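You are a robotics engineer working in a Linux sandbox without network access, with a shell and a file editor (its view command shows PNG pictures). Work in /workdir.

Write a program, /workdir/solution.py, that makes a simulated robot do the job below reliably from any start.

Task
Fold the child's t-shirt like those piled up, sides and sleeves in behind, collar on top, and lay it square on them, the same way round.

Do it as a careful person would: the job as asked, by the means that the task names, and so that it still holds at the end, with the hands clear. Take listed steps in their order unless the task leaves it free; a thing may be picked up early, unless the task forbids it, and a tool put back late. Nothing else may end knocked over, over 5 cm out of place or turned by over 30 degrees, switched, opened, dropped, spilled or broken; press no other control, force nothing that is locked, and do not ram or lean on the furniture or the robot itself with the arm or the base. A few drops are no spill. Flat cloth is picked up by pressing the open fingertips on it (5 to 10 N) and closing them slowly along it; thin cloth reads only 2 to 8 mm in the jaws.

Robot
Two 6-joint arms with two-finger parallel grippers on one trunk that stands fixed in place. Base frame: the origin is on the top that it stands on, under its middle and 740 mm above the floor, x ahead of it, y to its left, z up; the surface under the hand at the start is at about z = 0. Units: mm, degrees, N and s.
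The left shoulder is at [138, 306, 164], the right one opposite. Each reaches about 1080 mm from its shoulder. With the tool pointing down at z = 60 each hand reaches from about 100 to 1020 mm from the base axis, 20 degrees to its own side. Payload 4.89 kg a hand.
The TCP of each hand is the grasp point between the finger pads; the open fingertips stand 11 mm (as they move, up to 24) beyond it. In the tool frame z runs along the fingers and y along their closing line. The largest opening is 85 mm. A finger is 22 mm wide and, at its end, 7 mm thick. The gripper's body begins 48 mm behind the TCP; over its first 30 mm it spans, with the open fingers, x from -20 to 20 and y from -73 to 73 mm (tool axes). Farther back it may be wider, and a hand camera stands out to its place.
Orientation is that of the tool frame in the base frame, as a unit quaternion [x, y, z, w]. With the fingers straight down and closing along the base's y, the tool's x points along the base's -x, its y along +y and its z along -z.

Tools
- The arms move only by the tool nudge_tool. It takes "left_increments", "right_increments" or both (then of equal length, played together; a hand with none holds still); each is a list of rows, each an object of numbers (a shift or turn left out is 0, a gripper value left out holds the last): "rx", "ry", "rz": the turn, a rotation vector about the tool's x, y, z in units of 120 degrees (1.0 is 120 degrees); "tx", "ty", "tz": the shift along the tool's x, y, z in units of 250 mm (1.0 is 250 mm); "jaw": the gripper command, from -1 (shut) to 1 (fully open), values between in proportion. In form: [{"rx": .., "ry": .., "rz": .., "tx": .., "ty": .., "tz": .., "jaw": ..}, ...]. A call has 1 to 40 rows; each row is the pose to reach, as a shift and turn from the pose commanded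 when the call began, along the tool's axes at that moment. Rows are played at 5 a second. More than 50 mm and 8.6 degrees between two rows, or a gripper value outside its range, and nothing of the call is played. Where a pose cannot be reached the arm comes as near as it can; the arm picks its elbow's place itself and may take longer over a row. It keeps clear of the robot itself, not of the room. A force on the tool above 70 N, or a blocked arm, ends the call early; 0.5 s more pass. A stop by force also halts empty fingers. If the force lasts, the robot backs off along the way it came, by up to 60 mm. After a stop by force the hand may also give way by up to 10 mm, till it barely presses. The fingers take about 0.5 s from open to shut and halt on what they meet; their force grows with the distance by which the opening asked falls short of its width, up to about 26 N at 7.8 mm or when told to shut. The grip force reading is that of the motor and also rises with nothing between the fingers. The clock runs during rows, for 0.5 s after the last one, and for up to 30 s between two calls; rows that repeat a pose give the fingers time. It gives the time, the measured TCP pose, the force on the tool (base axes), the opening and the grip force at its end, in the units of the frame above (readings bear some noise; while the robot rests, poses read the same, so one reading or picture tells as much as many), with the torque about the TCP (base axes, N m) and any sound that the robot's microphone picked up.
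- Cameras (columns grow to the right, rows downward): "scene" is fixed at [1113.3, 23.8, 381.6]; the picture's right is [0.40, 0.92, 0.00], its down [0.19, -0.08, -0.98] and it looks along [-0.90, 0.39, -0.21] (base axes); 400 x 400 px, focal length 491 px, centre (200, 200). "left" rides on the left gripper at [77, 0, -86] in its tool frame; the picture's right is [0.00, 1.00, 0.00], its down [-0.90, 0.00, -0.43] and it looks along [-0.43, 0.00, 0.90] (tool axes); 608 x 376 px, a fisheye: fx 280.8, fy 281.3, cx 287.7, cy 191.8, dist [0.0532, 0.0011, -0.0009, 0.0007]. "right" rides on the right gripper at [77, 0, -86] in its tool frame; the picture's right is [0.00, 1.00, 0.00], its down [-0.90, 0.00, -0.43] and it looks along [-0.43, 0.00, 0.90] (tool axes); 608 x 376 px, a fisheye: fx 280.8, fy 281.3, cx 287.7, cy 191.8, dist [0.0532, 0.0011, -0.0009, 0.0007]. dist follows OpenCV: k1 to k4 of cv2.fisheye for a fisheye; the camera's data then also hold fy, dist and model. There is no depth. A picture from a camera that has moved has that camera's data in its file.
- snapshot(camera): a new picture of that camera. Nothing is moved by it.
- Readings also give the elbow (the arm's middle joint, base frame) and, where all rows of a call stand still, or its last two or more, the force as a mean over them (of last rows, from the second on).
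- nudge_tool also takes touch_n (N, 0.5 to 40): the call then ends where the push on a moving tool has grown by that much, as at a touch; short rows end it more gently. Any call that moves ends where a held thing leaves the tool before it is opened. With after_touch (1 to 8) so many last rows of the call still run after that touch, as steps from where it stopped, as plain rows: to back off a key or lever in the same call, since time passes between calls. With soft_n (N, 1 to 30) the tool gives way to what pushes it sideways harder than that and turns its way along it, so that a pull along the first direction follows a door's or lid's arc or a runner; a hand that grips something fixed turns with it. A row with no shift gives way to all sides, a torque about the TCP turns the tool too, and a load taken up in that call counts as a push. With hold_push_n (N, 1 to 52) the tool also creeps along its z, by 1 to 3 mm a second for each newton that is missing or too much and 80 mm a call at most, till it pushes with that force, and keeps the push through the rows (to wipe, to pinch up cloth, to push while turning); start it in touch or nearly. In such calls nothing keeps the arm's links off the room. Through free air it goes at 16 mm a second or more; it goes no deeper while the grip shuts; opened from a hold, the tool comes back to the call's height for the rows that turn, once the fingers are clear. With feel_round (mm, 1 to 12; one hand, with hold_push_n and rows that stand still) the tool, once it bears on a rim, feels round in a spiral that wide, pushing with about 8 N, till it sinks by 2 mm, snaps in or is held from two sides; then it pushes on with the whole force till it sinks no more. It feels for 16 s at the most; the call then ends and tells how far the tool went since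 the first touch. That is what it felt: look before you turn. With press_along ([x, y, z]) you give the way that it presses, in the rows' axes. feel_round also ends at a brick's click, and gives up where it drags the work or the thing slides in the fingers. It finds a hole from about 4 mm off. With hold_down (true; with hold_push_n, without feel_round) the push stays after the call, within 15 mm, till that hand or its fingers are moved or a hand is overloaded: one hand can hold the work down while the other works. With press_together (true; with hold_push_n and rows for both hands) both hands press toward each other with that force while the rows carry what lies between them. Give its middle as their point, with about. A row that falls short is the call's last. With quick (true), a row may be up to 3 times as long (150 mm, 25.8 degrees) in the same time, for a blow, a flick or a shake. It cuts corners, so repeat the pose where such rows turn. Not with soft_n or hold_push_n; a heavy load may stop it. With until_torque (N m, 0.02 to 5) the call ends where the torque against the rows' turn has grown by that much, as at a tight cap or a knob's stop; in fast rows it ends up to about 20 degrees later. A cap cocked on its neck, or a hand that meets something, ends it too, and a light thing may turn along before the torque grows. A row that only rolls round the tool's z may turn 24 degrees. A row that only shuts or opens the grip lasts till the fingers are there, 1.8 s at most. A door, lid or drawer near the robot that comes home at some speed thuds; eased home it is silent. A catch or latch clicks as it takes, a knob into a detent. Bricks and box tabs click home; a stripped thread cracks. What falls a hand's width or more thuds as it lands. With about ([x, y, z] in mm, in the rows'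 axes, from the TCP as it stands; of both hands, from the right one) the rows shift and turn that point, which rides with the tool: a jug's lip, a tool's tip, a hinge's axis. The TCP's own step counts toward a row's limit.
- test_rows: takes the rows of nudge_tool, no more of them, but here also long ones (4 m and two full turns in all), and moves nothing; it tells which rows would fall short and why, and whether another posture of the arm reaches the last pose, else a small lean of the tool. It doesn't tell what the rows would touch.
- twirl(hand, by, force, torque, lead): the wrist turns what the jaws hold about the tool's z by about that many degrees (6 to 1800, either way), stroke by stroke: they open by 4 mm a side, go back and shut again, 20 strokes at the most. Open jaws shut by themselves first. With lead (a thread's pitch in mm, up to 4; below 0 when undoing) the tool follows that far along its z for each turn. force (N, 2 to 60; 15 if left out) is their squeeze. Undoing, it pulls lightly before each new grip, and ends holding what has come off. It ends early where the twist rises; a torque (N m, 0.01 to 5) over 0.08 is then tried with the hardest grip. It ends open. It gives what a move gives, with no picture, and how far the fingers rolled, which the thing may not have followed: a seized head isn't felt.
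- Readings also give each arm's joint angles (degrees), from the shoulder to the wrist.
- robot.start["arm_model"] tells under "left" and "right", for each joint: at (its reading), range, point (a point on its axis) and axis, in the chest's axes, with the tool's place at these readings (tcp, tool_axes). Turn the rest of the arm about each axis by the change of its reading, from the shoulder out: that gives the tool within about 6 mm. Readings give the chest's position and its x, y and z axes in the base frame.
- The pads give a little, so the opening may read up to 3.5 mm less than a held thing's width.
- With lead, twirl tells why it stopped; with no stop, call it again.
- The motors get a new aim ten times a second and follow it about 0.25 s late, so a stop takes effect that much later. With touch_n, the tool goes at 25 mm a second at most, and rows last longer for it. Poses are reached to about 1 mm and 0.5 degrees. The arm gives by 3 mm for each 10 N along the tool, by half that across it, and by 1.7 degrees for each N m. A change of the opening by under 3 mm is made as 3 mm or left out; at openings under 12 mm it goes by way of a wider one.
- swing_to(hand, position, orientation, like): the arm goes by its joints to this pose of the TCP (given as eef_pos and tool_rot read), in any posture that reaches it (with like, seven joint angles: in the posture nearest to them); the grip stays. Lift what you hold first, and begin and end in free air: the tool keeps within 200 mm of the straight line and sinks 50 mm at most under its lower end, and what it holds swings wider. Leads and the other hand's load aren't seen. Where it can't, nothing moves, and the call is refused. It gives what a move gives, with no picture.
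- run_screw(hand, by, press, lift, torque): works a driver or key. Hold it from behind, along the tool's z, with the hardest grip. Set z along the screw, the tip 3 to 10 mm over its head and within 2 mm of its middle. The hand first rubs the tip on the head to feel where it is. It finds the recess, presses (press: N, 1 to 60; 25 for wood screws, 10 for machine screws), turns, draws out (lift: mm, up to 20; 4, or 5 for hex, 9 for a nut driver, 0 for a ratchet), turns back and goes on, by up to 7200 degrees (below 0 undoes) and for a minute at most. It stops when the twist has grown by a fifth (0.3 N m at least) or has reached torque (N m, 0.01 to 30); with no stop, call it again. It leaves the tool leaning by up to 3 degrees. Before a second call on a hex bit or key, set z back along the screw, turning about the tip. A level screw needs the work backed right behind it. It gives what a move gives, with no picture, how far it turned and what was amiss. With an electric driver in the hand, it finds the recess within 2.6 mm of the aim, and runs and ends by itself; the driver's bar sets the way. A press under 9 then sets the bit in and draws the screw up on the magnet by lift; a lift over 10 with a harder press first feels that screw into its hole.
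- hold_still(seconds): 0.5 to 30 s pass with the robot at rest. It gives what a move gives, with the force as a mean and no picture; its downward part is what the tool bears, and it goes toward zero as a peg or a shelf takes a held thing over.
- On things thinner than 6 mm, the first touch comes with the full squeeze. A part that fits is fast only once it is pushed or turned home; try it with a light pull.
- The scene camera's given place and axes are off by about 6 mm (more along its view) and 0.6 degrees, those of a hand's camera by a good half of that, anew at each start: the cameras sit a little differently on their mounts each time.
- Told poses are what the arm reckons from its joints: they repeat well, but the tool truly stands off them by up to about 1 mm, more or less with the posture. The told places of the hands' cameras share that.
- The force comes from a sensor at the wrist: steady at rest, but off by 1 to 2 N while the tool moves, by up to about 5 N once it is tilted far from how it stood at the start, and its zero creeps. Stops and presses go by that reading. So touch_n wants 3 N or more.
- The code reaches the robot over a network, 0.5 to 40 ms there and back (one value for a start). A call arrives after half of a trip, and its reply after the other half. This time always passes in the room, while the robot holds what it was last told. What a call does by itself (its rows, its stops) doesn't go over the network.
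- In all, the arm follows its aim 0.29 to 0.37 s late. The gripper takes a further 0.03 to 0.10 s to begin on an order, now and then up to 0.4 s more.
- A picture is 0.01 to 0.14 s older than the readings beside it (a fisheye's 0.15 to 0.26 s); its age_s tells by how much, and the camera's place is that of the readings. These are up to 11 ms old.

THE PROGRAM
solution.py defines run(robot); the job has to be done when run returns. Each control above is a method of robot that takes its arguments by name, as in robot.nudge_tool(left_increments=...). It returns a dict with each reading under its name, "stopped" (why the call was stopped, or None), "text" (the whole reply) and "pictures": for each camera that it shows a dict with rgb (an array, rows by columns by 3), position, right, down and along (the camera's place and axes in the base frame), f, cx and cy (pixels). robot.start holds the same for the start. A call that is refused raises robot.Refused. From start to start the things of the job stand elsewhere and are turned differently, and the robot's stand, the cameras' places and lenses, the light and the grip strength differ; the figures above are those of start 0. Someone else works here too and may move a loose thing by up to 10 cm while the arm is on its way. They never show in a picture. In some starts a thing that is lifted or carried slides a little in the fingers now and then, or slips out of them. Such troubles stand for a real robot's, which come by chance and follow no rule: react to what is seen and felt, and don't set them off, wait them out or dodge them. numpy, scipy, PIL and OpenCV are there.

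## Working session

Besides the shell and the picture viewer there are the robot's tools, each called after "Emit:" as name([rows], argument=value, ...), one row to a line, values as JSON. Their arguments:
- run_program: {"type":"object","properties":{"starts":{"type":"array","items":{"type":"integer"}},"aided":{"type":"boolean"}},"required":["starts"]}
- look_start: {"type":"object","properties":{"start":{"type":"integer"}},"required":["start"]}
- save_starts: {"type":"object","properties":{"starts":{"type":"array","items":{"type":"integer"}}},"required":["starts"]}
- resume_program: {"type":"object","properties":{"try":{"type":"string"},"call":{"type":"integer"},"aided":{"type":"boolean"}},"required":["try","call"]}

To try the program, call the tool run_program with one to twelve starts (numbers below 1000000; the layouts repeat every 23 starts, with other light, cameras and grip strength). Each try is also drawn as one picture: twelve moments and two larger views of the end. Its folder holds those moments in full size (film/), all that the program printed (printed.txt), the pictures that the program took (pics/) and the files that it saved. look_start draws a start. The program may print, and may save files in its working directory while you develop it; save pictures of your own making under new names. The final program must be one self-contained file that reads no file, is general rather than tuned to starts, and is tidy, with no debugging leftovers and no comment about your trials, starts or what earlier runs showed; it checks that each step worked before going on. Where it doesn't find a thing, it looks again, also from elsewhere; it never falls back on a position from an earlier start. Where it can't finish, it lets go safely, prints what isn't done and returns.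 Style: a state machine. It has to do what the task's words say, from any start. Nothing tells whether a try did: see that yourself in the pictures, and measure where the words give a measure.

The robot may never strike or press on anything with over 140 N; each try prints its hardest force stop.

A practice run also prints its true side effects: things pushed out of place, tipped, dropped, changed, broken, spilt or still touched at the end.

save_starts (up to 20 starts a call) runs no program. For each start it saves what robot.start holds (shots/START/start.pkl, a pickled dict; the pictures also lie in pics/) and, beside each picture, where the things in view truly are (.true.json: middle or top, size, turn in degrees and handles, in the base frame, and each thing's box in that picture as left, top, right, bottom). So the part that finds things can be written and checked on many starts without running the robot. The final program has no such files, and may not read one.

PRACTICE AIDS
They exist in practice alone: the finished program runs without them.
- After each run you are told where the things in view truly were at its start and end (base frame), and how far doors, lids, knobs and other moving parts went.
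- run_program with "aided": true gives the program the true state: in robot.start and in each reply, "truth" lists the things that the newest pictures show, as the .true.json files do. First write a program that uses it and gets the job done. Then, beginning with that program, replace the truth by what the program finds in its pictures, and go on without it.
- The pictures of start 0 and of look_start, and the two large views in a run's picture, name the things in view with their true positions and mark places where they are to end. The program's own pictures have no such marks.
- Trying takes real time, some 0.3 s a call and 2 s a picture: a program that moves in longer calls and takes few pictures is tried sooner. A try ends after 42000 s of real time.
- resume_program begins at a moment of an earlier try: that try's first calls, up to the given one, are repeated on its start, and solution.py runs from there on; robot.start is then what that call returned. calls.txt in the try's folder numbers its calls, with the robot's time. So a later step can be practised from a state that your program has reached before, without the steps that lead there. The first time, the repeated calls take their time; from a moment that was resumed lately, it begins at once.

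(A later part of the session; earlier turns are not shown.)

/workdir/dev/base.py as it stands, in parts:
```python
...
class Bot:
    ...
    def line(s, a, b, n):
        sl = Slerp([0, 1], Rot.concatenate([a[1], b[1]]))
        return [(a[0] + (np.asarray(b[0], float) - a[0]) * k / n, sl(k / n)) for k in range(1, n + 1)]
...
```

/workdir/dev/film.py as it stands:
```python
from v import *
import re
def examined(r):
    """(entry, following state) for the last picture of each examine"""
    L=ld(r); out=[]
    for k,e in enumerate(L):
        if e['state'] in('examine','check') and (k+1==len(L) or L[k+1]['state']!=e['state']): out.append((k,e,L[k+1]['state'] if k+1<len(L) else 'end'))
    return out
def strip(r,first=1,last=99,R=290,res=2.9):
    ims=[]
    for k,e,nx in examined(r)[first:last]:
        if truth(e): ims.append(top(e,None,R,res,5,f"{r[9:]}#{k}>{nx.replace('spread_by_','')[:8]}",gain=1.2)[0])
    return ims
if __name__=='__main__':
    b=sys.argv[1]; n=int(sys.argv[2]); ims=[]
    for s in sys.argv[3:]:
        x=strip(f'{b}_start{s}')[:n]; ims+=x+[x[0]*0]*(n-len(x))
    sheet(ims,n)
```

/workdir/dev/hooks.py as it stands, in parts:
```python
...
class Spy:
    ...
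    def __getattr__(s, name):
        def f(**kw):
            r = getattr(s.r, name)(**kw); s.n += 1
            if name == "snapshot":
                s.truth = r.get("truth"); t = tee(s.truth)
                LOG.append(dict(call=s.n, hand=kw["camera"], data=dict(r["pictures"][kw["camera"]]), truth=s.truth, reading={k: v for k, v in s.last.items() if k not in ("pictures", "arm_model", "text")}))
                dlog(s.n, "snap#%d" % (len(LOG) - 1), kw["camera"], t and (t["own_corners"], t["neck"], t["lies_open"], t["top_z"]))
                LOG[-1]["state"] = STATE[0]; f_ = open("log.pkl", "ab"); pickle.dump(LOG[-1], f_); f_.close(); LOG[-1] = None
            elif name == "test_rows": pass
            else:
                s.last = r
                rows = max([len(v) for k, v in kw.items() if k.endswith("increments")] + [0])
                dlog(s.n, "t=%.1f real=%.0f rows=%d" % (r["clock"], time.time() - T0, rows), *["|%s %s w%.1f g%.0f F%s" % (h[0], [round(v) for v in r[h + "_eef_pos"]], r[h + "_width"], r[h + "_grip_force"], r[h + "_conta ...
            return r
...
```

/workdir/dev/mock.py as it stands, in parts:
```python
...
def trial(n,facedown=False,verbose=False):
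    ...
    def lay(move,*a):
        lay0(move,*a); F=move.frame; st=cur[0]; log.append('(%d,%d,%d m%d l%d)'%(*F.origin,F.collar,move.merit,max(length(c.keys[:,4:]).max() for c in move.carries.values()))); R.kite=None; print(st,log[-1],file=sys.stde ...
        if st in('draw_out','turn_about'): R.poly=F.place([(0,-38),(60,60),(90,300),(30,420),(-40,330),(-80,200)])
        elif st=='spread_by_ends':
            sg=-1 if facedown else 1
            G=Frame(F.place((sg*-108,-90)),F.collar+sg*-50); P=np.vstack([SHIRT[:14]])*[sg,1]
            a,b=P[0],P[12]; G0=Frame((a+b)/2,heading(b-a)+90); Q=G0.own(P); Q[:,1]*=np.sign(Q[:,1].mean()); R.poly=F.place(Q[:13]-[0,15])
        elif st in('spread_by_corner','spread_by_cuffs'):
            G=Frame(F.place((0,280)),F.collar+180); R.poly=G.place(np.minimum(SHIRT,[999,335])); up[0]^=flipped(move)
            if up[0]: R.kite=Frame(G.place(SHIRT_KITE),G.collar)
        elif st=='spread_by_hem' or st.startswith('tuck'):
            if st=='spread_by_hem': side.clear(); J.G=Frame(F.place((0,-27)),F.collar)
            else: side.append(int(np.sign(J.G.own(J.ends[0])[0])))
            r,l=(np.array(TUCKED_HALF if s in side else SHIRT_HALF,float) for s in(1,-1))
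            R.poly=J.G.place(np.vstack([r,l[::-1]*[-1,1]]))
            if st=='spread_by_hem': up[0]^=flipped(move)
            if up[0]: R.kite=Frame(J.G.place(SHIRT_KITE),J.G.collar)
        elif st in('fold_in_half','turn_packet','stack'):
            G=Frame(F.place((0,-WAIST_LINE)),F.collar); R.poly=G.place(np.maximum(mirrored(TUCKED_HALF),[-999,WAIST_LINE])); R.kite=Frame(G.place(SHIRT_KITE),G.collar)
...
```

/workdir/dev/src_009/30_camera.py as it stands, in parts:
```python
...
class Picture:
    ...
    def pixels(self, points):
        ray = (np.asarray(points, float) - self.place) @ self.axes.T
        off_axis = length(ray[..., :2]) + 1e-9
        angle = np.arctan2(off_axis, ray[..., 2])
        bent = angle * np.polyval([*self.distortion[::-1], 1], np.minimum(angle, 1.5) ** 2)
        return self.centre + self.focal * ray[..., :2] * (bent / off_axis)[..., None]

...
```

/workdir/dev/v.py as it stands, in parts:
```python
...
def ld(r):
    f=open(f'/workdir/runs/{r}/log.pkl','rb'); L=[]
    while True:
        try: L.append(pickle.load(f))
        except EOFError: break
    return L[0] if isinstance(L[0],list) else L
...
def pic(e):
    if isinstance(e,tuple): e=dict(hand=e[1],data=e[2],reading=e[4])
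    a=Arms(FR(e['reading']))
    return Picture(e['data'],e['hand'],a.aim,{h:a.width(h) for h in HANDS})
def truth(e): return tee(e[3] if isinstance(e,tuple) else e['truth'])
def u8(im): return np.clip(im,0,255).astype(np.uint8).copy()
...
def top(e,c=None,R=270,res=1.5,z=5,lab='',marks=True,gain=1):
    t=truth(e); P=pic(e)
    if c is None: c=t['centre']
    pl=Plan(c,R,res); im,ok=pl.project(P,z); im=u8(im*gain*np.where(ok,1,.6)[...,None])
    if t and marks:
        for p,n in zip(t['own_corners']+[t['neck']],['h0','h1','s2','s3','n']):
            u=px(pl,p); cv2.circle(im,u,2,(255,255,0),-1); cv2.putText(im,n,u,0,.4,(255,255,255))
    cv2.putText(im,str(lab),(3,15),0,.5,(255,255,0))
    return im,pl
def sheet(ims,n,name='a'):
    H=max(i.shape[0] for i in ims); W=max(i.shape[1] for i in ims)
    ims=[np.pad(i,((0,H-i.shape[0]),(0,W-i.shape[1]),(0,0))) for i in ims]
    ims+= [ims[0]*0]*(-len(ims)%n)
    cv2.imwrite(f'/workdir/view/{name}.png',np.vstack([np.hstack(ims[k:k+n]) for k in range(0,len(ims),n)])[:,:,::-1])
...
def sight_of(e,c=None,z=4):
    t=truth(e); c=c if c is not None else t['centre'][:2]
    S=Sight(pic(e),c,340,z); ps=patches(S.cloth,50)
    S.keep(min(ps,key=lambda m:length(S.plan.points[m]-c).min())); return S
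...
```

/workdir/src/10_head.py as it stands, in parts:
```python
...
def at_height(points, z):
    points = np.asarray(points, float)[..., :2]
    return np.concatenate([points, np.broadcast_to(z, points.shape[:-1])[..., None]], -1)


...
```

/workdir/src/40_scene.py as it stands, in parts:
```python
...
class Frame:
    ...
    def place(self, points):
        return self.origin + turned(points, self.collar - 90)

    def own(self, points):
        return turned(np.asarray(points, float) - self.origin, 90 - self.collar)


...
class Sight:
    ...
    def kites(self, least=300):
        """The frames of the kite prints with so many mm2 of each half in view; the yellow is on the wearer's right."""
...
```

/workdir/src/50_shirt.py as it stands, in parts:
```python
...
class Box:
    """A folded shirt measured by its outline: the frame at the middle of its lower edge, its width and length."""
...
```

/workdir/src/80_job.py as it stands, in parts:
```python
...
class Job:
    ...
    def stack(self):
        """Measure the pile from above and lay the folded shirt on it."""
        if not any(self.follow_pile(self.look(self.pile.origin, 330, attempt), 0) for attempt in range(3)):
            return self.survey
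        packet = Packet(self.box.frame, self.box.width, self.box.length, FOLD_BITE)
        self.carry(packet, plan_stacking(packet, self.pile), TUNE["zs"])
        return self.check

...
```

Emit:
run_program(starts=[138,139,142,146,143,144,147,155,156,160,149,151], aided=true)

```text
start 138: the program ran to its end; ended at 272 s after 112 calls; force stops 0; side effects: none; picture: runs/014_start138/film.png
truly, at the start (base frame, mm): small t-shirt middle [474.0, 533.0, 32.0], its own corners (two of the hem, then the upper outer ends) [[561.0, 481.0, 6.0], [511.0, 555.0, 2.0], [479.0, 634.0, 3.0], [428.0, 444.0, 1.0]], the middle of its top edge [380.0, 583.0, 9.0], 23% lying open
truly, at the end (base frame, mm): small t-shirt middle [342.0, -19.0, 4.0], its own corners (two of the hem, then the upper outer ends) [[529.0, -170.0, -4.0], [270.0, -235.0, 11.0], [150.0, 35.0, 22.0], [506.0, 95.0, 1.0]], the middle of its top edge [297.0, 151.0, 2.0], 94% lying open
not done: the shirt is not folded and on the pile
survey draw_out ends corner cuffs cuffs cuffs hem tuck tuck fold_in_half draw_out ends corner cuffs TIMEOUT t=272

start 139: the program ran to its end; ended at 259 s after 103 calls; force stops 0; side effects: none; picture: runs/014_start139/film.png
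truly, at the start (base frame, mm): small t-shirt middle [481.0, 508.0, 32.0], its own corners (two of the hem, then the upper outer ends) [[581.0, 496.0, 6.0], [505.0, 543.0, 2.0], [443.0, 602.0, 3.0], [476.0, 407.0, 1.0]], the middle of its top edge [375.0, 514.0, 9.0], 23% lying open
truly, at the end (base frame, mm): small t-shirt middle [360.0, 18.0, 7.0], its own corners (two of the hem, then the upper outer ends) [[503.0, 203.0, 15.0], [573.0, -74.0, 2.0], [309.0, -217.0, 3.0], [217.0, 201.0, 9.0]], the middle of its top edge [303.0, -11.0, 2.0], 80% lying open
not done: the shirt is not folded and on the pile
survey draw_out ends corner cuffs cuffs cuffs hem tuck corner cuffs corner cuffs draw_out ends TIMEOUT t=258

start 142: the program ran to its end; ended at 251 s after 103 calls; force stops 0; side effects: none; picture: runs/014_start142/film.png
truly, at the start (base frame, mm): small t-shirt middle [485.0, 547.0, 32.0], its own corners (two of the hem, then the upper outer ends) [[577.0, 504.0, 6.0], [519.0, 572.0, 2.0], [479.0, 648.0, 3.0], [448.0, 453.0, 1.0]], the middle of its top edge [386.0, 586.0, 9.0], 23% lying open
truly, at the end (base frame, mm): small t-shirt middle [313.0, 78.0, 9.0], its own corners (two of the hem, then the upper outer ends) [[515.0, 20.0, 7.0], [425.0, 181.0, 2.0], [327.0, 172.0, 2.0], [286.0, -149.0, 2.0]], the middle of its top edge [314.0, 63.0, 2.0], 56% lying open
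not done: the shirt is not folded and on the pile
survey draw_out ends corner cuffs cuffs cuffs hem tuck tuck fold_in_half draw_out ends TIMEOUT t=250

start 146: the program ran to its end; ended at 239 s after 98 calls; force stops 0; side effects: none; picture: runs/014_start146/film.png
truly, at the start (base frame, mm): small t-shirt middle [497.0, 547.0, 32.0], its own corners (two of the hem, then the upper outer ends) [[591.0, 509.0, 6.0], [530.0, 574.0, 2.0], [487.0, 648.0, 3.0], [465.0, 451.0, 1.0]], the middle of its top edge [397.0, 581.0, 9.0], 23% lying open; folded t-shirt middle [662.0, 336.0, 30.0], turned 47.0 degrees; folded t-shirt middle [663.0, 333.0, 10.0], turned 46.0 degrees
truly, at the end (base frame, mm): small t-shirt middle [661.0, 335.0, 51.0], its own corners (two of the hem, then the upper outer ends) [[550.0, 357.0, 48.0], [626.0, 445.0, 49.0], [638.0, 359.0, 46.0], [647.0, 346.0, 55.0]], the middle of its top edge [593.0, 391.0, 47.0], 32% lying open
done: the shirt lies folded on the pile
survey draw_out ends corner cuffs cuffs cuffs hem tuck tuck fold_in_half stack check t=239

start 143: the program ran to its end; ended at 271 s after 111 calls; force stops 0; side effects: none; picture: runs/014_start143/film.png
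truly, at the start (base frame, mm): small t-shirt middle [522.0, -255.0, 32.0], its own corners (two of the hem, then the upper outer ends) [[447.0, -323.0, 6.0], [532.0, -296.0, 2.0], [618.0, -290.0, 3.0], [450.0, -184.0, 1.0]], the middle of its top edge [597.0, -180.0, 9.0], 23% lying open; folded t-shirt middle [330.0, -500.0, 30.0], turned -48.0 degrees; folded t-shirt middle [326.0, -500.0, 10.0], turned -49.0 degrees
truly, at the end (base frame, mm): small t-shirt middle [270.0, 23.0, 9.0], its own corners (two of the hem, then the upper outer ends) [[357.0, 213.0, 2.0], [388.0, -48.0, 4.0], [127.0, -184.0, 3.0], [367.0, 167.0, 10.0]], the middle of its top edge [335.0, -70.0, 11.0], 50% lying open
stack: the right hand holds too little cloth
not done: the shirt is not folded and on the pile
survey draw_out ends cuffs hem tuck tuck fold_in_half stack recover draw_out ends corner cuffs cuffs TIMEOUT t=271

start 144: the program ran to its end; ended at 274 s after 106 calls; force stops 0; side effects: none; picture: runs/014_start144/film.png
truly, at the start (base frame, mm): small t-shirt middle [623.0, -423.0, 32.0], its own corners (two of the hem, then the upper outer ends) [[554.0, -498.0, 6.0], [636.0, -464.0, 2.0], [721.0, -449.0, 3.0], [544.0, -360.0, 1.0]], the middle of its top edge [690.0, -342.0, 9.0], 23% lying open; folded t-shirt middle [397.0, -633.0, 30.0], turned -46.0 degrees; folded t-shirt middle [393.0, -634.0, 10.0], turned -48.0 degrees
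truly, at the end (base frame, mm): small t-shirt middle [279.0, -66.0, 5.0], its own corners (two of the hem, then the upper outer ends) [[381.0, -270.0, 4.0], [504.0, -11.0, 7.0], [320.0, 158.0, 9.0], [87.0, -212.0, 14.0]], the middle of its top edge [260.0, -64.0, 6.0], 75% lying open
spread_by_cuffs: stopped in row 7 (right hand): the arm was blocked (arm near the robot's body); the commanded pose is now the measured one
not done: the shirt is not folded and on the pile
survey draw_out ends cuffs recover hem tuck tuck fold_in_half draw_out ends corner cuffs cuffs TIMEOUT t=274

start 147: the program ran to its end; ended at 270 s after 111 calls; force stops 0; side effects: none; picture: runs/014_start147/film.png
truly, at the start (base frame, mm): small t-shirt middle [602.0, -412.0, 32.0], its own corners (two of the hem, then the upper outer ends) [[556.0, -503.0, 6.0], [626.0, -448.0, 2.0], [703.0, -410.0, 3.0], [509.0, -373.0, 1.0]], the middle of its top edge [644.0, -315.0, 9.0], 23% lying open; folded t-shirt middle [404.0, -604.0, 30.0], turned -44.0 degrees; folded t-shirt middle [401.0, -604.0, 10.0], turned -46.0 degrees
truly, at the end (base frame, mm): small t-shirt middle [259.0, -47.0, 6.0], its own corners (two of the hem, then the upper outer ends) [[351.0, -240.0, 2.0], [463.0, 22.0, 2.0], [311.0, 164.0, 3.0], [111.0, -214.0, 14.0]], the middle of its top edge [282.0, -65.0, 7.0], 67% lying open
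spread_by_cuffs: the right hand fell short
examine: the left hand fell short
examine: the left hand fell short
examine: the right hand fell short
solution.py:372: RuntimeWarning: overflow encountered in multiply
  return np.where(mask, inside - 0.5, 0.5 - outside) * self.cell
not done: the shirt is not folded and on the pile
survey draw_out ends cuffs recover recover recover recover hem tuck corner cuffs corner cuffs draw_out ends cuffs cuffs TIMEOUT t=270

start 155: the program ran to its end; ended at 263 s after 103 calls; force stops 0; side effects: none; picture: runs/014_start155/film.png
truly, at the start (base frame, mm): small t-shirt middle [515.0, -282.0, 32.0], its own corners (two of the hem, then the upper outer ends) [[448.0, -358.0, 6.0], [530.0, -322.0, 2.0], [614.0, -306.0, 3.0], [436.0, -220.0, 1.0]], the middle of its top edge [581.0, -199.0, 9.0], 23% lying open; folded t-shirt middle [285.0, -494.0, 30.0], turned -53.0 degrees; folded t-shirt middle [281.0, -496.0, 10.0], turned -54.0 degrees
truly, at the end (base frame, mm): small t-shirt middle [347.0, -75.0, 6.0], its own corners (two of the hem, then the upper outer ends) [[448.0, 124.0, 2.0], [174.0, 61.0, 2.0], [176.0, -196.0, 15.0], [563.0, -81.0, 8.0]], the middle of its top edge [333.0, -72.0, 6.0], 70% lying open
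not done: the shirt is not folded and on the pile
survey draw_out ends cuffs hem tuck tuck fold_in_half draw_out ends corner cuffs cuffs TIMEOUT t=263

start 156: the program ran to its end; ended at 265 s after 103 calls; force stops 0; side effects: none; picture: runs/014_start156/film.png
truly, at the start (base frame, mm): small t-shirt middle [535.0, -257.0, 32.0], its own corners (two of the hem, then the upper outer ends) [[457.0, -321.0, 6.0], [544.0, -299.0, 2.0], [629.0, -296.0, 3.0], [467.0, -183.0, 1.0]], the middle of its top edge [613.0, -185.0, 9.0], 23% lying open; folded t-shirt middle [294.0, -487.0, 30.0], turned -42.0 degrees; folded t-shirt middle [290.0, -487.0, 10.0], turned -43.0 degrees
truly, at the end (base frame, mm): small t-shirt middle [239.0, -47.0, 9.0], its own corners (two of the hem, then the upper outer ends) [[415.0, -86.0, 2.0], [239.0, -187.0, 20.0], [243.0, -153.0, 9.0], [297.0, 177.0, 4.0]], the middle of its top edge [304.0, -48.0, 7.0], 46% lying open
not done: the shirt is not folded and on the pile
survey draw_out ends cuffs hem tuck tuck fold_in_half draw_out ends corner cuffs corner cuffs TIMEOUT t=265

start 160: the program ran to its end; ended at 272 s after 105 calls; force stops 0; side effects: none; picture: runs/014_start160/film.png
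truly, at the start (base frame, mm): small t-shirt middle [539.0, -255.0, 32.0], its own corners (two of the hem, then the upper outer ends) [[506.0, -351.0, 6.0], [568.0, -287.0, 2.0], [640.0, -239.0, 3.0], [442.0, -228.0, 1.0]], the middle of its top edge [569.0, -153.0, 9.0], 23% lying open; folded t-shirt middle [294.0, -504.0, 30.0], turned -32.0 degrees; folded t-shirt middle [288.0, -503.0, 10.0], turned -33.0 degrees
truly, at the end (base frame, mm): small t-shirt middle [286.0, 23.0, 4.0], its own corners (two of the hem, then the upper outer ends) [[381.0, -178.0, 2.0], [526.0, 51.0, 9.0], [313.0, 256.0, 4.0], [97.0, -127.0, 1.0]], the middle of its top edge [157.0, 97.0, 2.0], 88% lying open; folded t-shirt middle [294.0, -504.0, 30.0], turned -32.0 degrees; folded t-shirt middle [288.0, -503.0, 10.0], turned -33.0 degrees
draw_out: the left hand fell short
not done: the shirt is not folded and on the pile
survey draw_out ends corner draw_out recover ends corner cuffs corner cuffs cuffs hem tuck corner cuffs cuffs TIMEOUT t=271

start 149: the program ran to its end; ended at 239 s after 139 calls; force stops 0; side effects: none; picture: runs/014_start149/film.png
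truly, at the start (base frame, mm): small t-shirt middle [189.0, 210.0, 32.0], its own corners (two of the hem, then the upper outer ends) [[270.0, 149.0, 6.0], [228.0, 228.0, 2.0], [205.0, 311.0, 3.0], [134.0, 126.0, 1.0]], the middle of its top edge [102.0, 270.0, 9.0], 23% lying open; folded t-shirt middle [385.0, 43.0, 30.0], turned 26.0 degrees; folded t-shirt middle [388.0, 38.0, 10.0], turned 25.0 degrees
truly, at the end (base frame, mm): small t-shirt middle [175.0, -131.0, 6.0], its own corners (two of the hem, then the upper outer ends) [[382.0, -107.0, 2.0], [246.0, -342.0, 10.0], [9.0, -289.0, 2.0], [237.0, 83.0, 8.0]], the middle of its top edge [191.0, -141.0, 6.0], 68% lying open; folded t-shirt middle [385.0, 43.0, 30.0], turned 26.0 degrees; folded t-shirt middle [388.0, 38.0, 10.0], turned 25.0 degrees
he place
examine: no hand can look at the place
examine: no hand can look at the place
examine: no hand can look at the place
examine: no hand can look at the place
examine: no hand can look at the place
examine: no hand can look at the place
examine: no hand can look at the place
examine: no hand can look at the place
examine: no hand can look at the place
examine: no hand can look at the place
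examine: no hand can look at the place
examine: no hand can look at the place
examine: no hand can look at the place
examine: no hand can look at the place
examine: no hand can look at the place
examine: no hand can look at the place
examine: no hand can look at the place
examine: no hand can look at the place
examine: no hand can look at the place
examine: no hand can look at the place
examine: no hand can look at the place
examine: no hand can look at the place
examine: no hand can look at the place
examine: no hand can look at the place
examine: no hand can look at the place
examine: no hand can look at the place
examine: no hand can look at the place
examine: no hand can look at the place
examine: no hand can look at the place
examine: no hand can look at the place
examine: no hand can look at the place
examine: no hand can look at the place
examine: no hand can look at the place
examine: no hand can look at the place
examine: no hand can look at the place
examine: no hand can look at the place
examine: no hand can look at the place
examine: no hand can look at the place
examine: no hand can look at the place
examine: no hand can look at the place
not done: the shirt is not folded and on the pile
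survey draw_out ends cuffs recover recover recover recover recover recover recover recover recover recover recover recover recover recover recover recover recover recover recover recover recover recover recover recover recover recover recover recover recover recover recover recover recover recover recover recover recover recover recover recover recover recover recover recover recover recover recover recover recover recover recover recover recover recover recover recover recover recover recover recover recover recover recover recover recover recover recover recover recover recover recover recover recover recover recover recover recover recover recover recover recover recover recover recover recover recover recover recover recover recover recover recover recover recover recover recover recover recover recover recover recover recover recover recover recover recover t=239

start 151: the program ran to its end; ended at 261 s after 78 calls; force stops 0; side effects: none; picture: runs/014_start151/film.png
truly, at the start (base frame, mm): small t-shirt middle [208.0, 184.0, 32.0], its own corners (two of the hem, then the upper outer ends) [[298.0, 136.0, 6.0], [244.0, 207.0, 2.0], [208.0, 285.0, 3.0], [166.0, 92.0, 1.0]], the middle of its top edge [112.0, 229.0, 9.0], 23% lying open; folded t-shirt middle [420.0, 58.0, 30.0], turned 47.0 degrees; folded t-shirt middle [420.0, 55.0, 10.0], turned 46.0 degrees
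truly, at the end (base frame, mm): small t-shirt middle [155.0, -130.0, 6.0], its own corners (two of the hem, then the upper outer ends) [[259.0, 87.0, 2.0], [305.0, -172.0, 11.0], [49.0, -328.0, 10.0], [299.0, -92.0, 8.0]], the middle of its top edge [118.0, -241.0, 2.0], 54% lying open; folded t-shirt middle [420.0, 58.0, 30.0], turned 47.0 degrees; folded t-shirt middle [421.0, 55.0, 10.0], turned 46.0 degrees
spread_by_ends: the left hand fell short
spread_by_ends: the arms have no room for the move
draw_out: the arms have no room for the move
spread_by_ends: the left hand fell short
spread_by_hem: the shirt is no longer where it was seen
spread_by_corner: the left hand fell short
not done: the shirt is not folded and on the pile
survey draw_out ends recover ends recover draw_out recover draw_out ends recover cuffs hem recover hem corner cuffs TIMEOUT t=261
```

```bash
cd /workdir/dev; export OMP_NUM_THREADS=1; rm -f ../view/a.png; python film.py 014 10 138 139 142 146 143 155; for s in 138 139 142 146 143 144 147 155 156 160; do echo "--- $s"; grep -E "^(== (hem|spread_by_hem|tuck|fold|stack)|Sheet|Box|SETBACK)" ../runs/014_start$s/dev.txt | cut -c1-170 | tr -d "'"; done
```

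```text
--- 138
== spread_by_hem
Sheet {frame: ([537.0, -71.0], 136.1), lack: 0.0, excess: 16.0, askew: 9.0} True
== tuck_side
Sheet {frame: ([556.0, -60.0], 138.3), lack: 1.0, excess: 16.0, askew: 7.0} True
== tuck_side
Sheet {frame: ([549.0, -66.0], 137.6), lack: 1.0, excess: 13.0, askew: 9.0} True
== fold_in_half
Box {frame: ([548.0, -68.0], 137.3), width: 180.0, length: 387.0, kite: [-9.0, 279.0], excess: 13.0, lack: 3.0} 
Box {frame: ([461.0, -74.0], 138.5), width: 206.0, length: 204.0, kite: [-7.0, 94.0], excess: 9.0, lack: 9.0} 
--- 139
== spread_by_hem
Sheet {frame: ([549.0, 103.0], -163.8), lack: 0.0, excess: 9.0, askew: 9.0} True
== tuck_side
Sheet {frame: ([547.0, 115.0], -166.0), lack: 2.0, excess: 37.0, askew: 8.0} True
--- 142
== spread_by_hem
Sheet {frame: ([546.0, 100.0], -166.1), lack: 2.0, excess: 5.0, askew: 12.0} True
== tuck_side
Sheet {frame: ([551.0, 121.0], -165.0), lack: 2.0, excess: 9.0, askew: 8.0} True
== tuck_side
Sheet {frame: ([546.0, 109.0], -166.5), lack: 2.0, excess: 11.0, askew: 9.0} True
== fold_in_half
Box {frame: ([546.0, 110.0], -166.1), width: 182.0, length: 384.0, kite: [-7.0, 276.0], excess: 11.0, lack: 6.0} 
Box {frame: ([453.0, -72.0], 135.3), width: 200.0, length: 195.0, kite: [-3.0, 84.0], excess: 7.0, lack: 9.0} 
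Sheet {frame: ([628.0, 220.0], -165.2), lack: 205.0, excess: 5.0, askew: 27.0} False
--- 146
== spread_by_hem
Sheet {frame: ([541.0, 130.0], -164.3), lack: 4.0, excess: 5.0, askew: 11.0} True
== tuck_side
Sheet {frame: ([540.0, 147.0], -162.9), lack: 5.0, excess: 5.0, askew: 11.0} True
== tuck_side
Sheet {frame: ([539.0, 149.0], -161.4), lack: 2.0, excess: 12.0, askew: 10.0} True
== fold_in_half
Box {frame: ([539.0, 146.0], -162.1), width: 182.0, length: 382.0, kite: [-10.0, 274.0], excess: 5.0, lack: 3.0} 
Box {frame: ([451.0, -76.0], 138.7), width: 199.0, length: 195.0, kite: [-4.0, 86.0], excess: 6.0, lack: 6.0} 
== stack
--- 143
Sheet {frame: ([194.0, -199.0], 55.3), lack: 144.0, excess: 12.0, askew: 16.0} True
Sheet {frame: ([257.0, -189.0], 60.9), lack: 29.0, excess: 14.0, askew: 3.0} True
== spread_by_hem
Sheet {frame: ([204.0, -156.0], 29.9), lack: 0.0, excess: 15.0, askew: 8.0} True
== tuck_side
Sheet {frame: ([212.0, -173.0], 30.2), lack: 5.0, excess: 15.0, askew: 3.0} True
== tuck_side
Sheet {frame: ([209.0, -169.0], 29.6), lack: 2.0, excess: 13.0, askew: 2.0} True
== fold_in_half
Box {frame: ([210.0, -170.0], 29.9), width: 181.0, length: 383.0, kite: [-1.0, 279.0], excess: 11.0, lack: 4.0} 
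Box {frame: ([285.0, -78.0], 49.2), width: 199.0, length: 210.0, kite: [-1.0, 104.0], excess: 10.0, lack: 7.0} 
== stack
SETBACK the right hand holds too little cloth
Box {frame: ([287.0, -76.0], 50.0), width: 201.0, length: 202.0, kite: [0.0, 100.0], excess: 10.0, lack: 8.0} 
Sheet {frame: ([10.0, 4.0], 8.7), lack: 188.0, excess: 41.0, askew: 19.0} False
Sheet {frame: ([200.0, -39.0], -3.5), lack: 173.0, excess: 49.0, askew: 33.0} False
Sheet {frame: ([42.0, 165.0], -44.0), lack: 227.0, excess: 74.0, askew: 19.0} False
--- 144
Sheet {frame: ([67.0, -48.0], 12.9), lack: 146.0, excess: 27.0, askew: 11.0} True
SETBACK stopped in row 7 (right hand): the arm was blocked (arm near the robots body); the commanded pose is now the measured one
Sheet {frame: ([266.0, 47.0], -73.8), lack: 28.0, excess: 33.0, askew: 24.0} True
== spread_by_hem
Sheet {frame: ([511.0, -216.0], 150.9), lack: 0.0, excess: 10.0, askew: 8.0} True
== tuck_side
Sheet {frame: ([513.0, -217.0], 150.8), lack: 3.0, excess: 9.0, askew: 4.0} True
== tuck_side
Sheet {frame: ([514.0, -220.0], 153.1), lack: 1.0, excess: 15.0, askew: 5.0} True
== fold_in_half
Box {frame: ([511.0, -226.0], 152.0), width: 190.0, length: 389.0, kite: [-2.0, 278.0], excess: 6.0, lack: 6.0} 
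Box {frame: ([388.0, -111.0], 119.9), width: 211.0, length: 200.0, kite: [-2.0, 85.0], excess: 15.0, lack: 10.0} 
Sheet {frame: ([35.0, -257.0], 17.0), lack: 209.0, excess: 9.0, askew: 15.0} False
Sheet {frame: ([57.0, -342.0], 37.7), lack: 217.0, excess: 62.0, askew: 15.0} False
--- 147
Sheet {frame: ([80.0, -83.0], 13.0), lack: 148.0, excess: 27.0, askew: 8.0} True
SETBACK the right hand fell short
SETBACK the left hand fell short
SETBACK the left hand fell short
SETBACK the right hand fell short
Sheet {frame: ([321.0, 36.0], -91.0), lack: 19.0, excess: 35.0, askew: 16.0} True
== spread_by_hem
Sheet {frame: ([538.0, -200.0], 151.0), lack: 3.0, excess: 10.0, askew: 7.0} True
== tuck_side
Sheet {frame: ([548.0, -182.0], 150.1), lack: 3.0, excess: 19.0, askew: 4.0} True
--- 155
Sheet {frame: ([171.0, -142.0], 49.5), lack: 150.0, excess: 16.0, askew: 14.0} True
Sheet {frame: ([258.0, -139.0], 58.9), lack: 29.0, excess: 31.0, askew: 22.0} True
== spread_by_hem
Sheet {frame: ([200.0, -135.0], 29.8), lack: 3.0, excess: 8.0, askew: 12.0} True
== tuck_side
Sheet {frame: ([209.0, -155.0], 30.0), lack: 5.0, excess: 11.0, askew: 6.0} True
== tuck_side
Sheet {frame: ([200.0, -145.0], 28.8), lack: 1.0, excess: 9.0, askew: 7.0} True
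== fold_in_half
Box {frame: ([199.0, -144.0], 28.6), width: 184.0, length: 384.0, kite: [-6.0, 280.0], excess: 7.0, lack: 5.0} 
Box {frame: ([310.0, -109.0], 60.4), width: 208.0, length: 208.0, kite: [-9.0, 101.0], excess: 12.0, lack: 9.0} 
--- 156
Sheet {frame: ([190.0, -186.0], 53.6), lack: 148.0, excess: 20.0, askew: 15.0} True
Sheet {frame: ([259.0, -168.0], 58.2), lack: 90.0, excess: 26.0, askew: 22.0} True
== spread_by_hem
Sheet {frame: ([202.0, -154.0], 29.6), lack: -1.0, excess: 17.0, askew: 7.0} True
== tuck_side
Sheet {frame: ([209.0, -172.0], 31.5), lack: 4.0, excess: 17.0, askew: 3.0} True
== tuck_side
Sheet {frame: ([208.0, -172.0], 33.0), lack: 0.0, excess: 13.0, askew: 3.0} True
== fold_in_half
Box {frame: ([207.0, -171.0], 32.1), width: 185.0, length: 388.0, kite: [-4.0, 284.0], excess: 6.0, lack: 4.0} 
Box {frame: ([268.0, -80.0], 43.8), width: 201.0, length: 206.0, kite: [-4.0, 99.0], excess: 9.0, lack: 6.0} 
Sheet {frame: ([94.0, -96.0], -10.1), lack: 167.0, excess: 5.0, askew: 44.0} False
Sheet {frame: ([46.0, -239.0], 21.6), lack: 208.0, excess: 52.0, askew: 7.0} False
Sheet {frame: ([39.0, -120.0], -3.7), lack: 257.0, excess: 115.0, askew: 2.0} False
Sheet {frame: ([-73.0, 30.0], -10.8), lack: 264.0, excess: 124.0, askew: 2.0} False
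--- 160
SETBACK the left hand fell short
Sheet {frame: ([632.0, -96.0], -165.3), lack: 170.0, excess: 15.0, askew: 7.0} True
Sheet {frame: ([433.0, -98.0], 147.5), lack: 113.0, excess: 49.0, askew: 31.0} False
== spread_by_hem
Sheet {frame: ([548.0, -132.0], 164.6), lack: 3.0, excess: 13.0, askew: 6.0} True
== tuck_side
Sheet {frame: ([550.0, -124.0], 164.8), lack: 3.0, excess: 21.0, askew: 7.0} True
Sheet {frame: ([544.0, -204.0], 141.5), lack: 150.0, excess: 19.0, askew: 10.0} True
Sheet {frame: ([473.0, -73.0], 152.9), lack: 31.0, excess: 19.0, askew: 4.0} TrueTraceback (most recent call last):
  File "/workdir/dev/film.py", line 17, in <module>
    x=strip(f'{b}_start{s}')[:n]; ims+=x+[x[0]*0]*(n-len(x))
      ~~~~~^^^^^^^^^^^^^^^^^
  File "/workdir/dev/film.py", line 12, in strip
    if truth(e): ims.append(top(e,None,R,res,5,f"{r[9:]}#{k}>{nx.replace('spread_by_','')[:8]}",gain=1.2)[0])
                            ~~~^^^^^^^^^^^^^^^^^^^^^^^^^^^^^^^^^^^^^^^^^^^^^^^^^^^^^^^^^^^^^^^^^^^^^^^^^^
  File "/workdir/dev/v.py", line 25, in top
    t=truth(e); P=pic(e)
                  ~~~^^^
  File "/workdir/dev/v.py", line 19, in pic
    return Picture(e['data'],e['hand'],a.aim,{h:a.width(h) for h in HANDS})
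  File "<string>", line 302, in __init__
KeyError: 'dist'
```

View /workdir/view/a.png

```text
The path /workdir/view/a.png does not exist. Please provide a valid path.
```

```bash
cd /workdir/dev; export OMP_NUM_THREADS=1; sed -i "s/L=ld(r); out=\[\]/L=ld(r); L=L[:-1] if L[-1]['hand']=='scene' else L; out=[]/" film.py; rm -f ../view/a.png; python film.py 014 10 138 139 142 146 143 155
```

```text
(no output)
```

View /workdir/view/a.png

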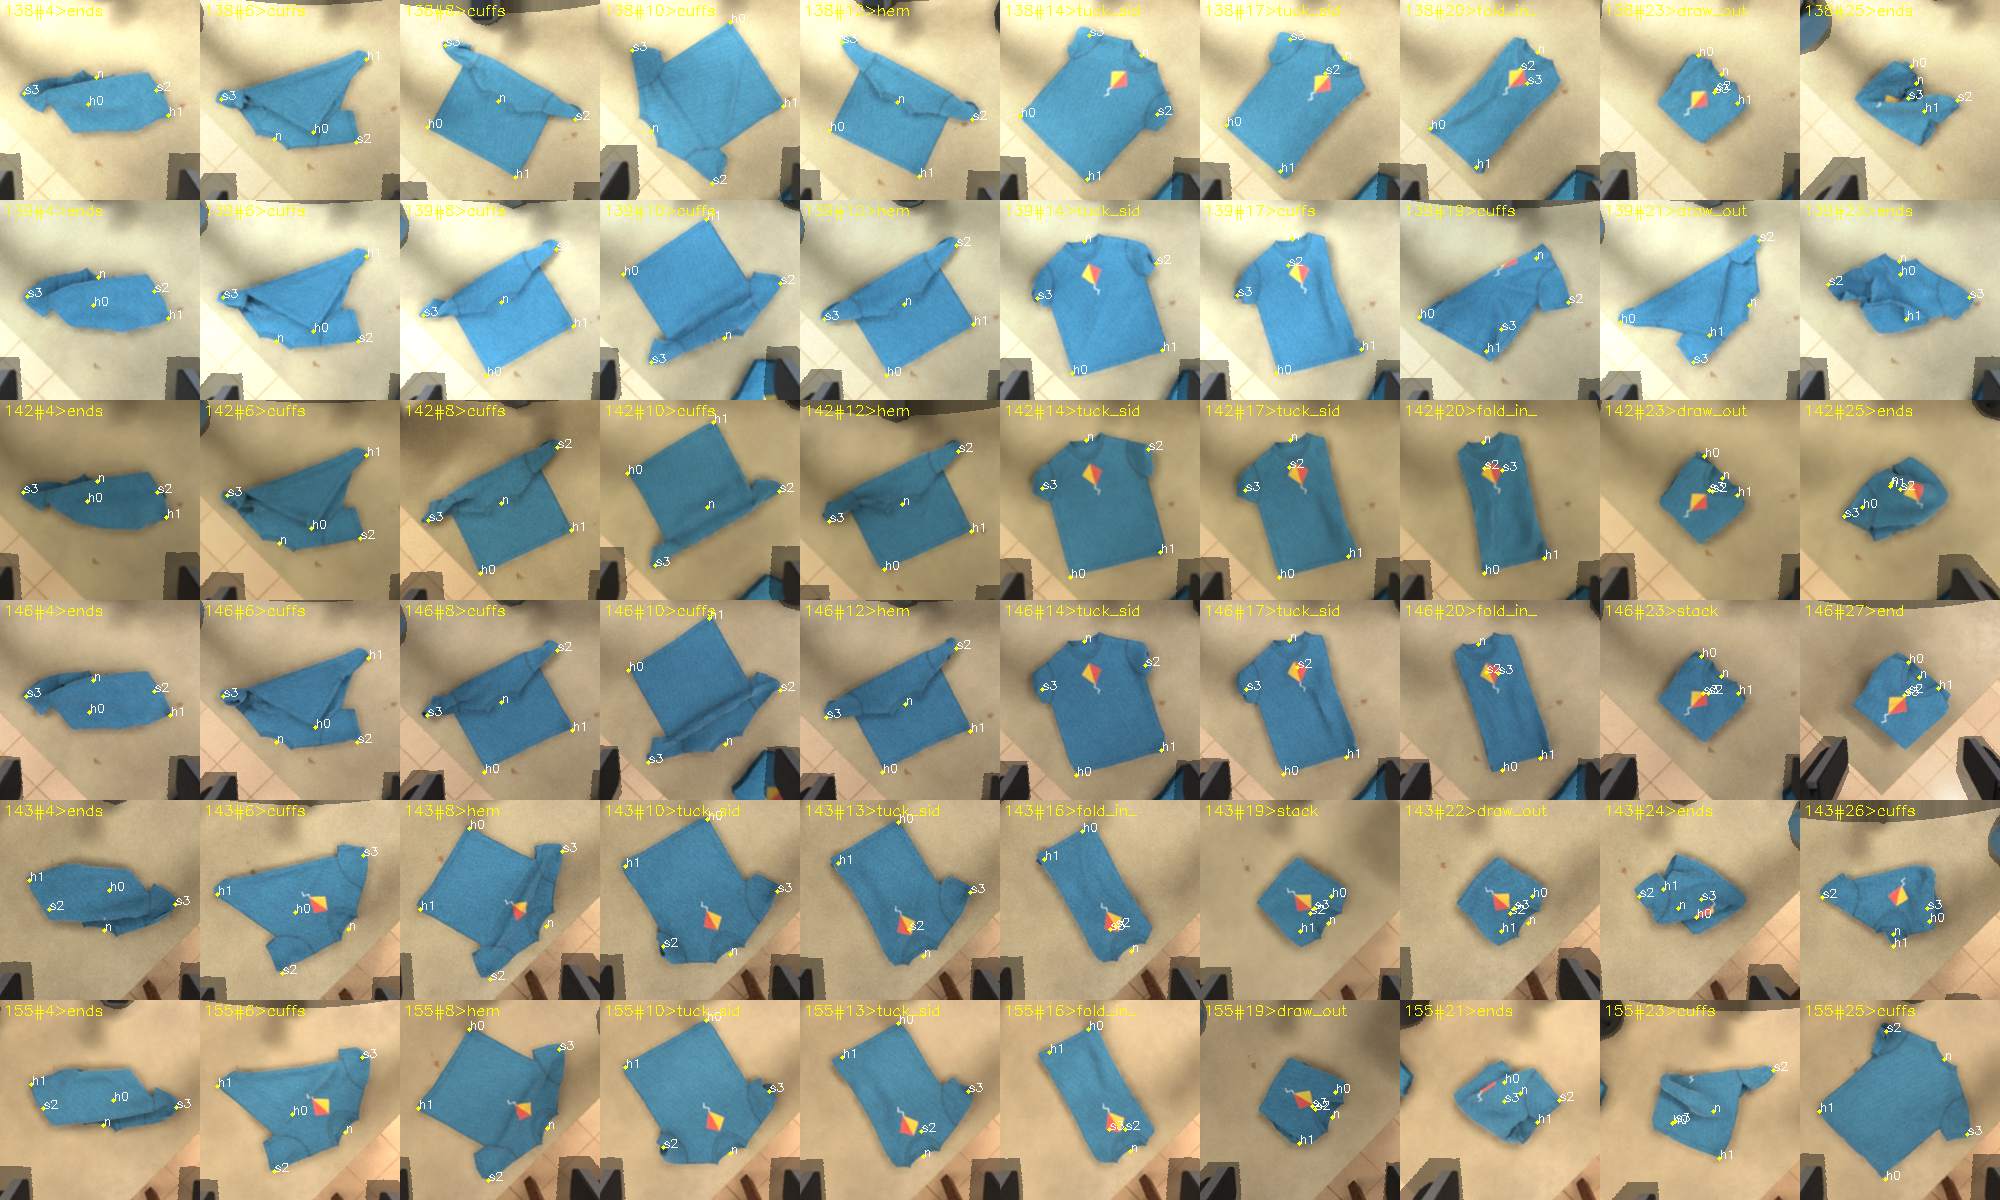

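```bash
cd /workdir/dev; export OMP_NUM_THREADS=1; cat > t16.py <<'E'
from v import *
from film import examined
def upright(e,F,z=8,R=150,res=0.75,lab='',cy=100):
    P=pic(e); g=np.stack(np.meshgrid(np.arange(-R,R,res),np.arange(R,-R,-res)+cy),-1); W=F.place(g)
    u,v=np.moveaxis(P.pixels(at_height(W,z)).astype(np.float32),-1,0); im=u8(cv2.remap(P.rgb,u,v,cv2.INTER_CUBIC)*1.3)
    def q(p): return (int((p[0]+R)/res),int((R+cy-p[1])/res))
    t=truth(e)
    if t:
      for p,n in zip(t['own_corners']+[t['neck']],['h0','h1','s2','s3','n']):
        cv2.circle(im,q(F.own(p[:2])),2,(255,255,0),-1); cv2.putText(im,n+':%d'%p[2],q(F.own(p[:2])),0,.4,(255,255,255))
    for x in(-90,90): cv2.line(im,q((x,-20)),q((x,0)),(255,0,0)); cv2.line(im,q((x,200)),q((x,220)),(255,0,0))
    cv2.putText(im,lab,(3,15),0,.5,(255,255,0)); return im
if __name__=='__main__':
  ims=[]
  for s in sys.argv[2:]:
    r=f'{sys.argv[1]}_start{s}'; L=ld(r); ex=examined(r)
    for k,e,nx in ex:
        prev=[x['state'] for x in L[:k] if x['state']!='examine']
        if prev and prev[-1] in('fold_in_half','turn_packet','stack') and truth(e):
            S=sight_of(e,z=5 if e['state']=='examine' else 46); K=S.kites()
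            if K:
                B=Box(S,K[0]); t=truth(e); print(s,k,round(B.width),round(B.length),{a:b for a,b in t.items() if a in('size','top_z','lies_open')})
                ims.append(upright(e,B.frame,S.z+3,lab=f'{s}#{k} w{B.width:.0f} l{B.length:.0f}'))
  sheet(ims,5)
E
rm -f ../view/a.png; python t16.py 014 138 142 146 143 144 155 156; grep -h -A14 "== stack" ../runs/014_start143/dev.txt | cut -c1-260
```

```text
138 23 206 204 {'top_z': 33.0, 'lies_open': 0.32}
142 23 200 196 {'top_z': 34.0, 'lies_open': 0.31}
146 23 200 195 {'top_z': 33.0, 'lies_open': 0.31}
146 27 205 193 {'top_z': 70.0, 'lies_open': 0.32}
143 19 199 210 {'top_z': 34.0, 'lies_open': 0.34}
143 22 201 202 {'top_z': 34.0, 'lies_open': 0.33}
144 19 211 200 {'top_z': 36.0, 'lies_open': 0.32}
155 19 209 208 {'top_z': 31.0, 'lies_open': 0.35}
156 19 202 208 {'top_z': 31.0, 'lies_open': 0.33}
== stack
68 t=168.9 real=1966 rows=12 |l [402, 518, 409] w85.3 g0 F[0.0, 0.1, -0.4] |r [320, -486, 353] w85.3 g0 F[0.7, -0.1, 0.2] 
69 snap#20 right ([[335.0, 84.0, 6.0], [437.0, -6.0, 4.0], [384.0, 22.0, 5.0], [371.0, 35.0, 8.0]], [415.0, 74.0, 2.0], 0.34, 34.0)
move -24 [ 246. -573.] 41 {'left': ([244.0, 3.0], [-41.0, -2.0, 2.0], [212.0, -490.0, 56.0, -62.0, 35.0, 20.0], 40.0), 'right': ([370.0, -107.0], [-41.0, 2.0, -2.0], [324.0, -617.0, 56.0, -47.0, 39.0, 13.0], 40.0)}
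70 t=174.5 real=1980 rows=15 |l [229, -13, 154] w45.2 g0 F[0.1, 0.2, 0.2] |r [356, -124, 154] w45.2 g0 F[-0.4, -0.3, 0.1] 
71 snap#21 left ([[335.0, 84.0, 6.0], [437.0, -6.0, 4.0], [384.0, 22.0, 5.0], [371.0, 35.0, 8.0]], [415.0, 74.0, 2.0], 0.34, 34.0)
72 t=178.0 real=2074 rows=14 |l [245, 5, 40] w6.4 g12 F[0.5, -0.5, -0.5] |r [371, -107, 40] w3.2 g36 F[-0.6, -0.2, -0.4] 
miss 2.926997
SETBACK the right hand holds too little cloth
== recover
73 t=179.6 real=2108 rows=5 |l [244, 4, 90] w45.5 g0 F[0.3, 0.1, -0.7] |r [371, -107, 90] w44.7 g0 F[0.0, -0.2, -0.6] 
cpu 0.0
== examine
74 t=183.4 real=2116 rows=15 |l [403, 519, 409] w45.5 g0 F[-0.3, -0.2, -0.1] |r [297, -54, 506] w84.7 g0 F[0.1, 0.2, -0.6] 
75 snap#22 right ([[337.0, 89.0, 7.0], [439.0, -1.0, 3.0], [386.0, 26.0, 5.0], [373.0, 39.0, 7.0]], [416.0, 77.0, 2.0], 0.33, 34.0)
```

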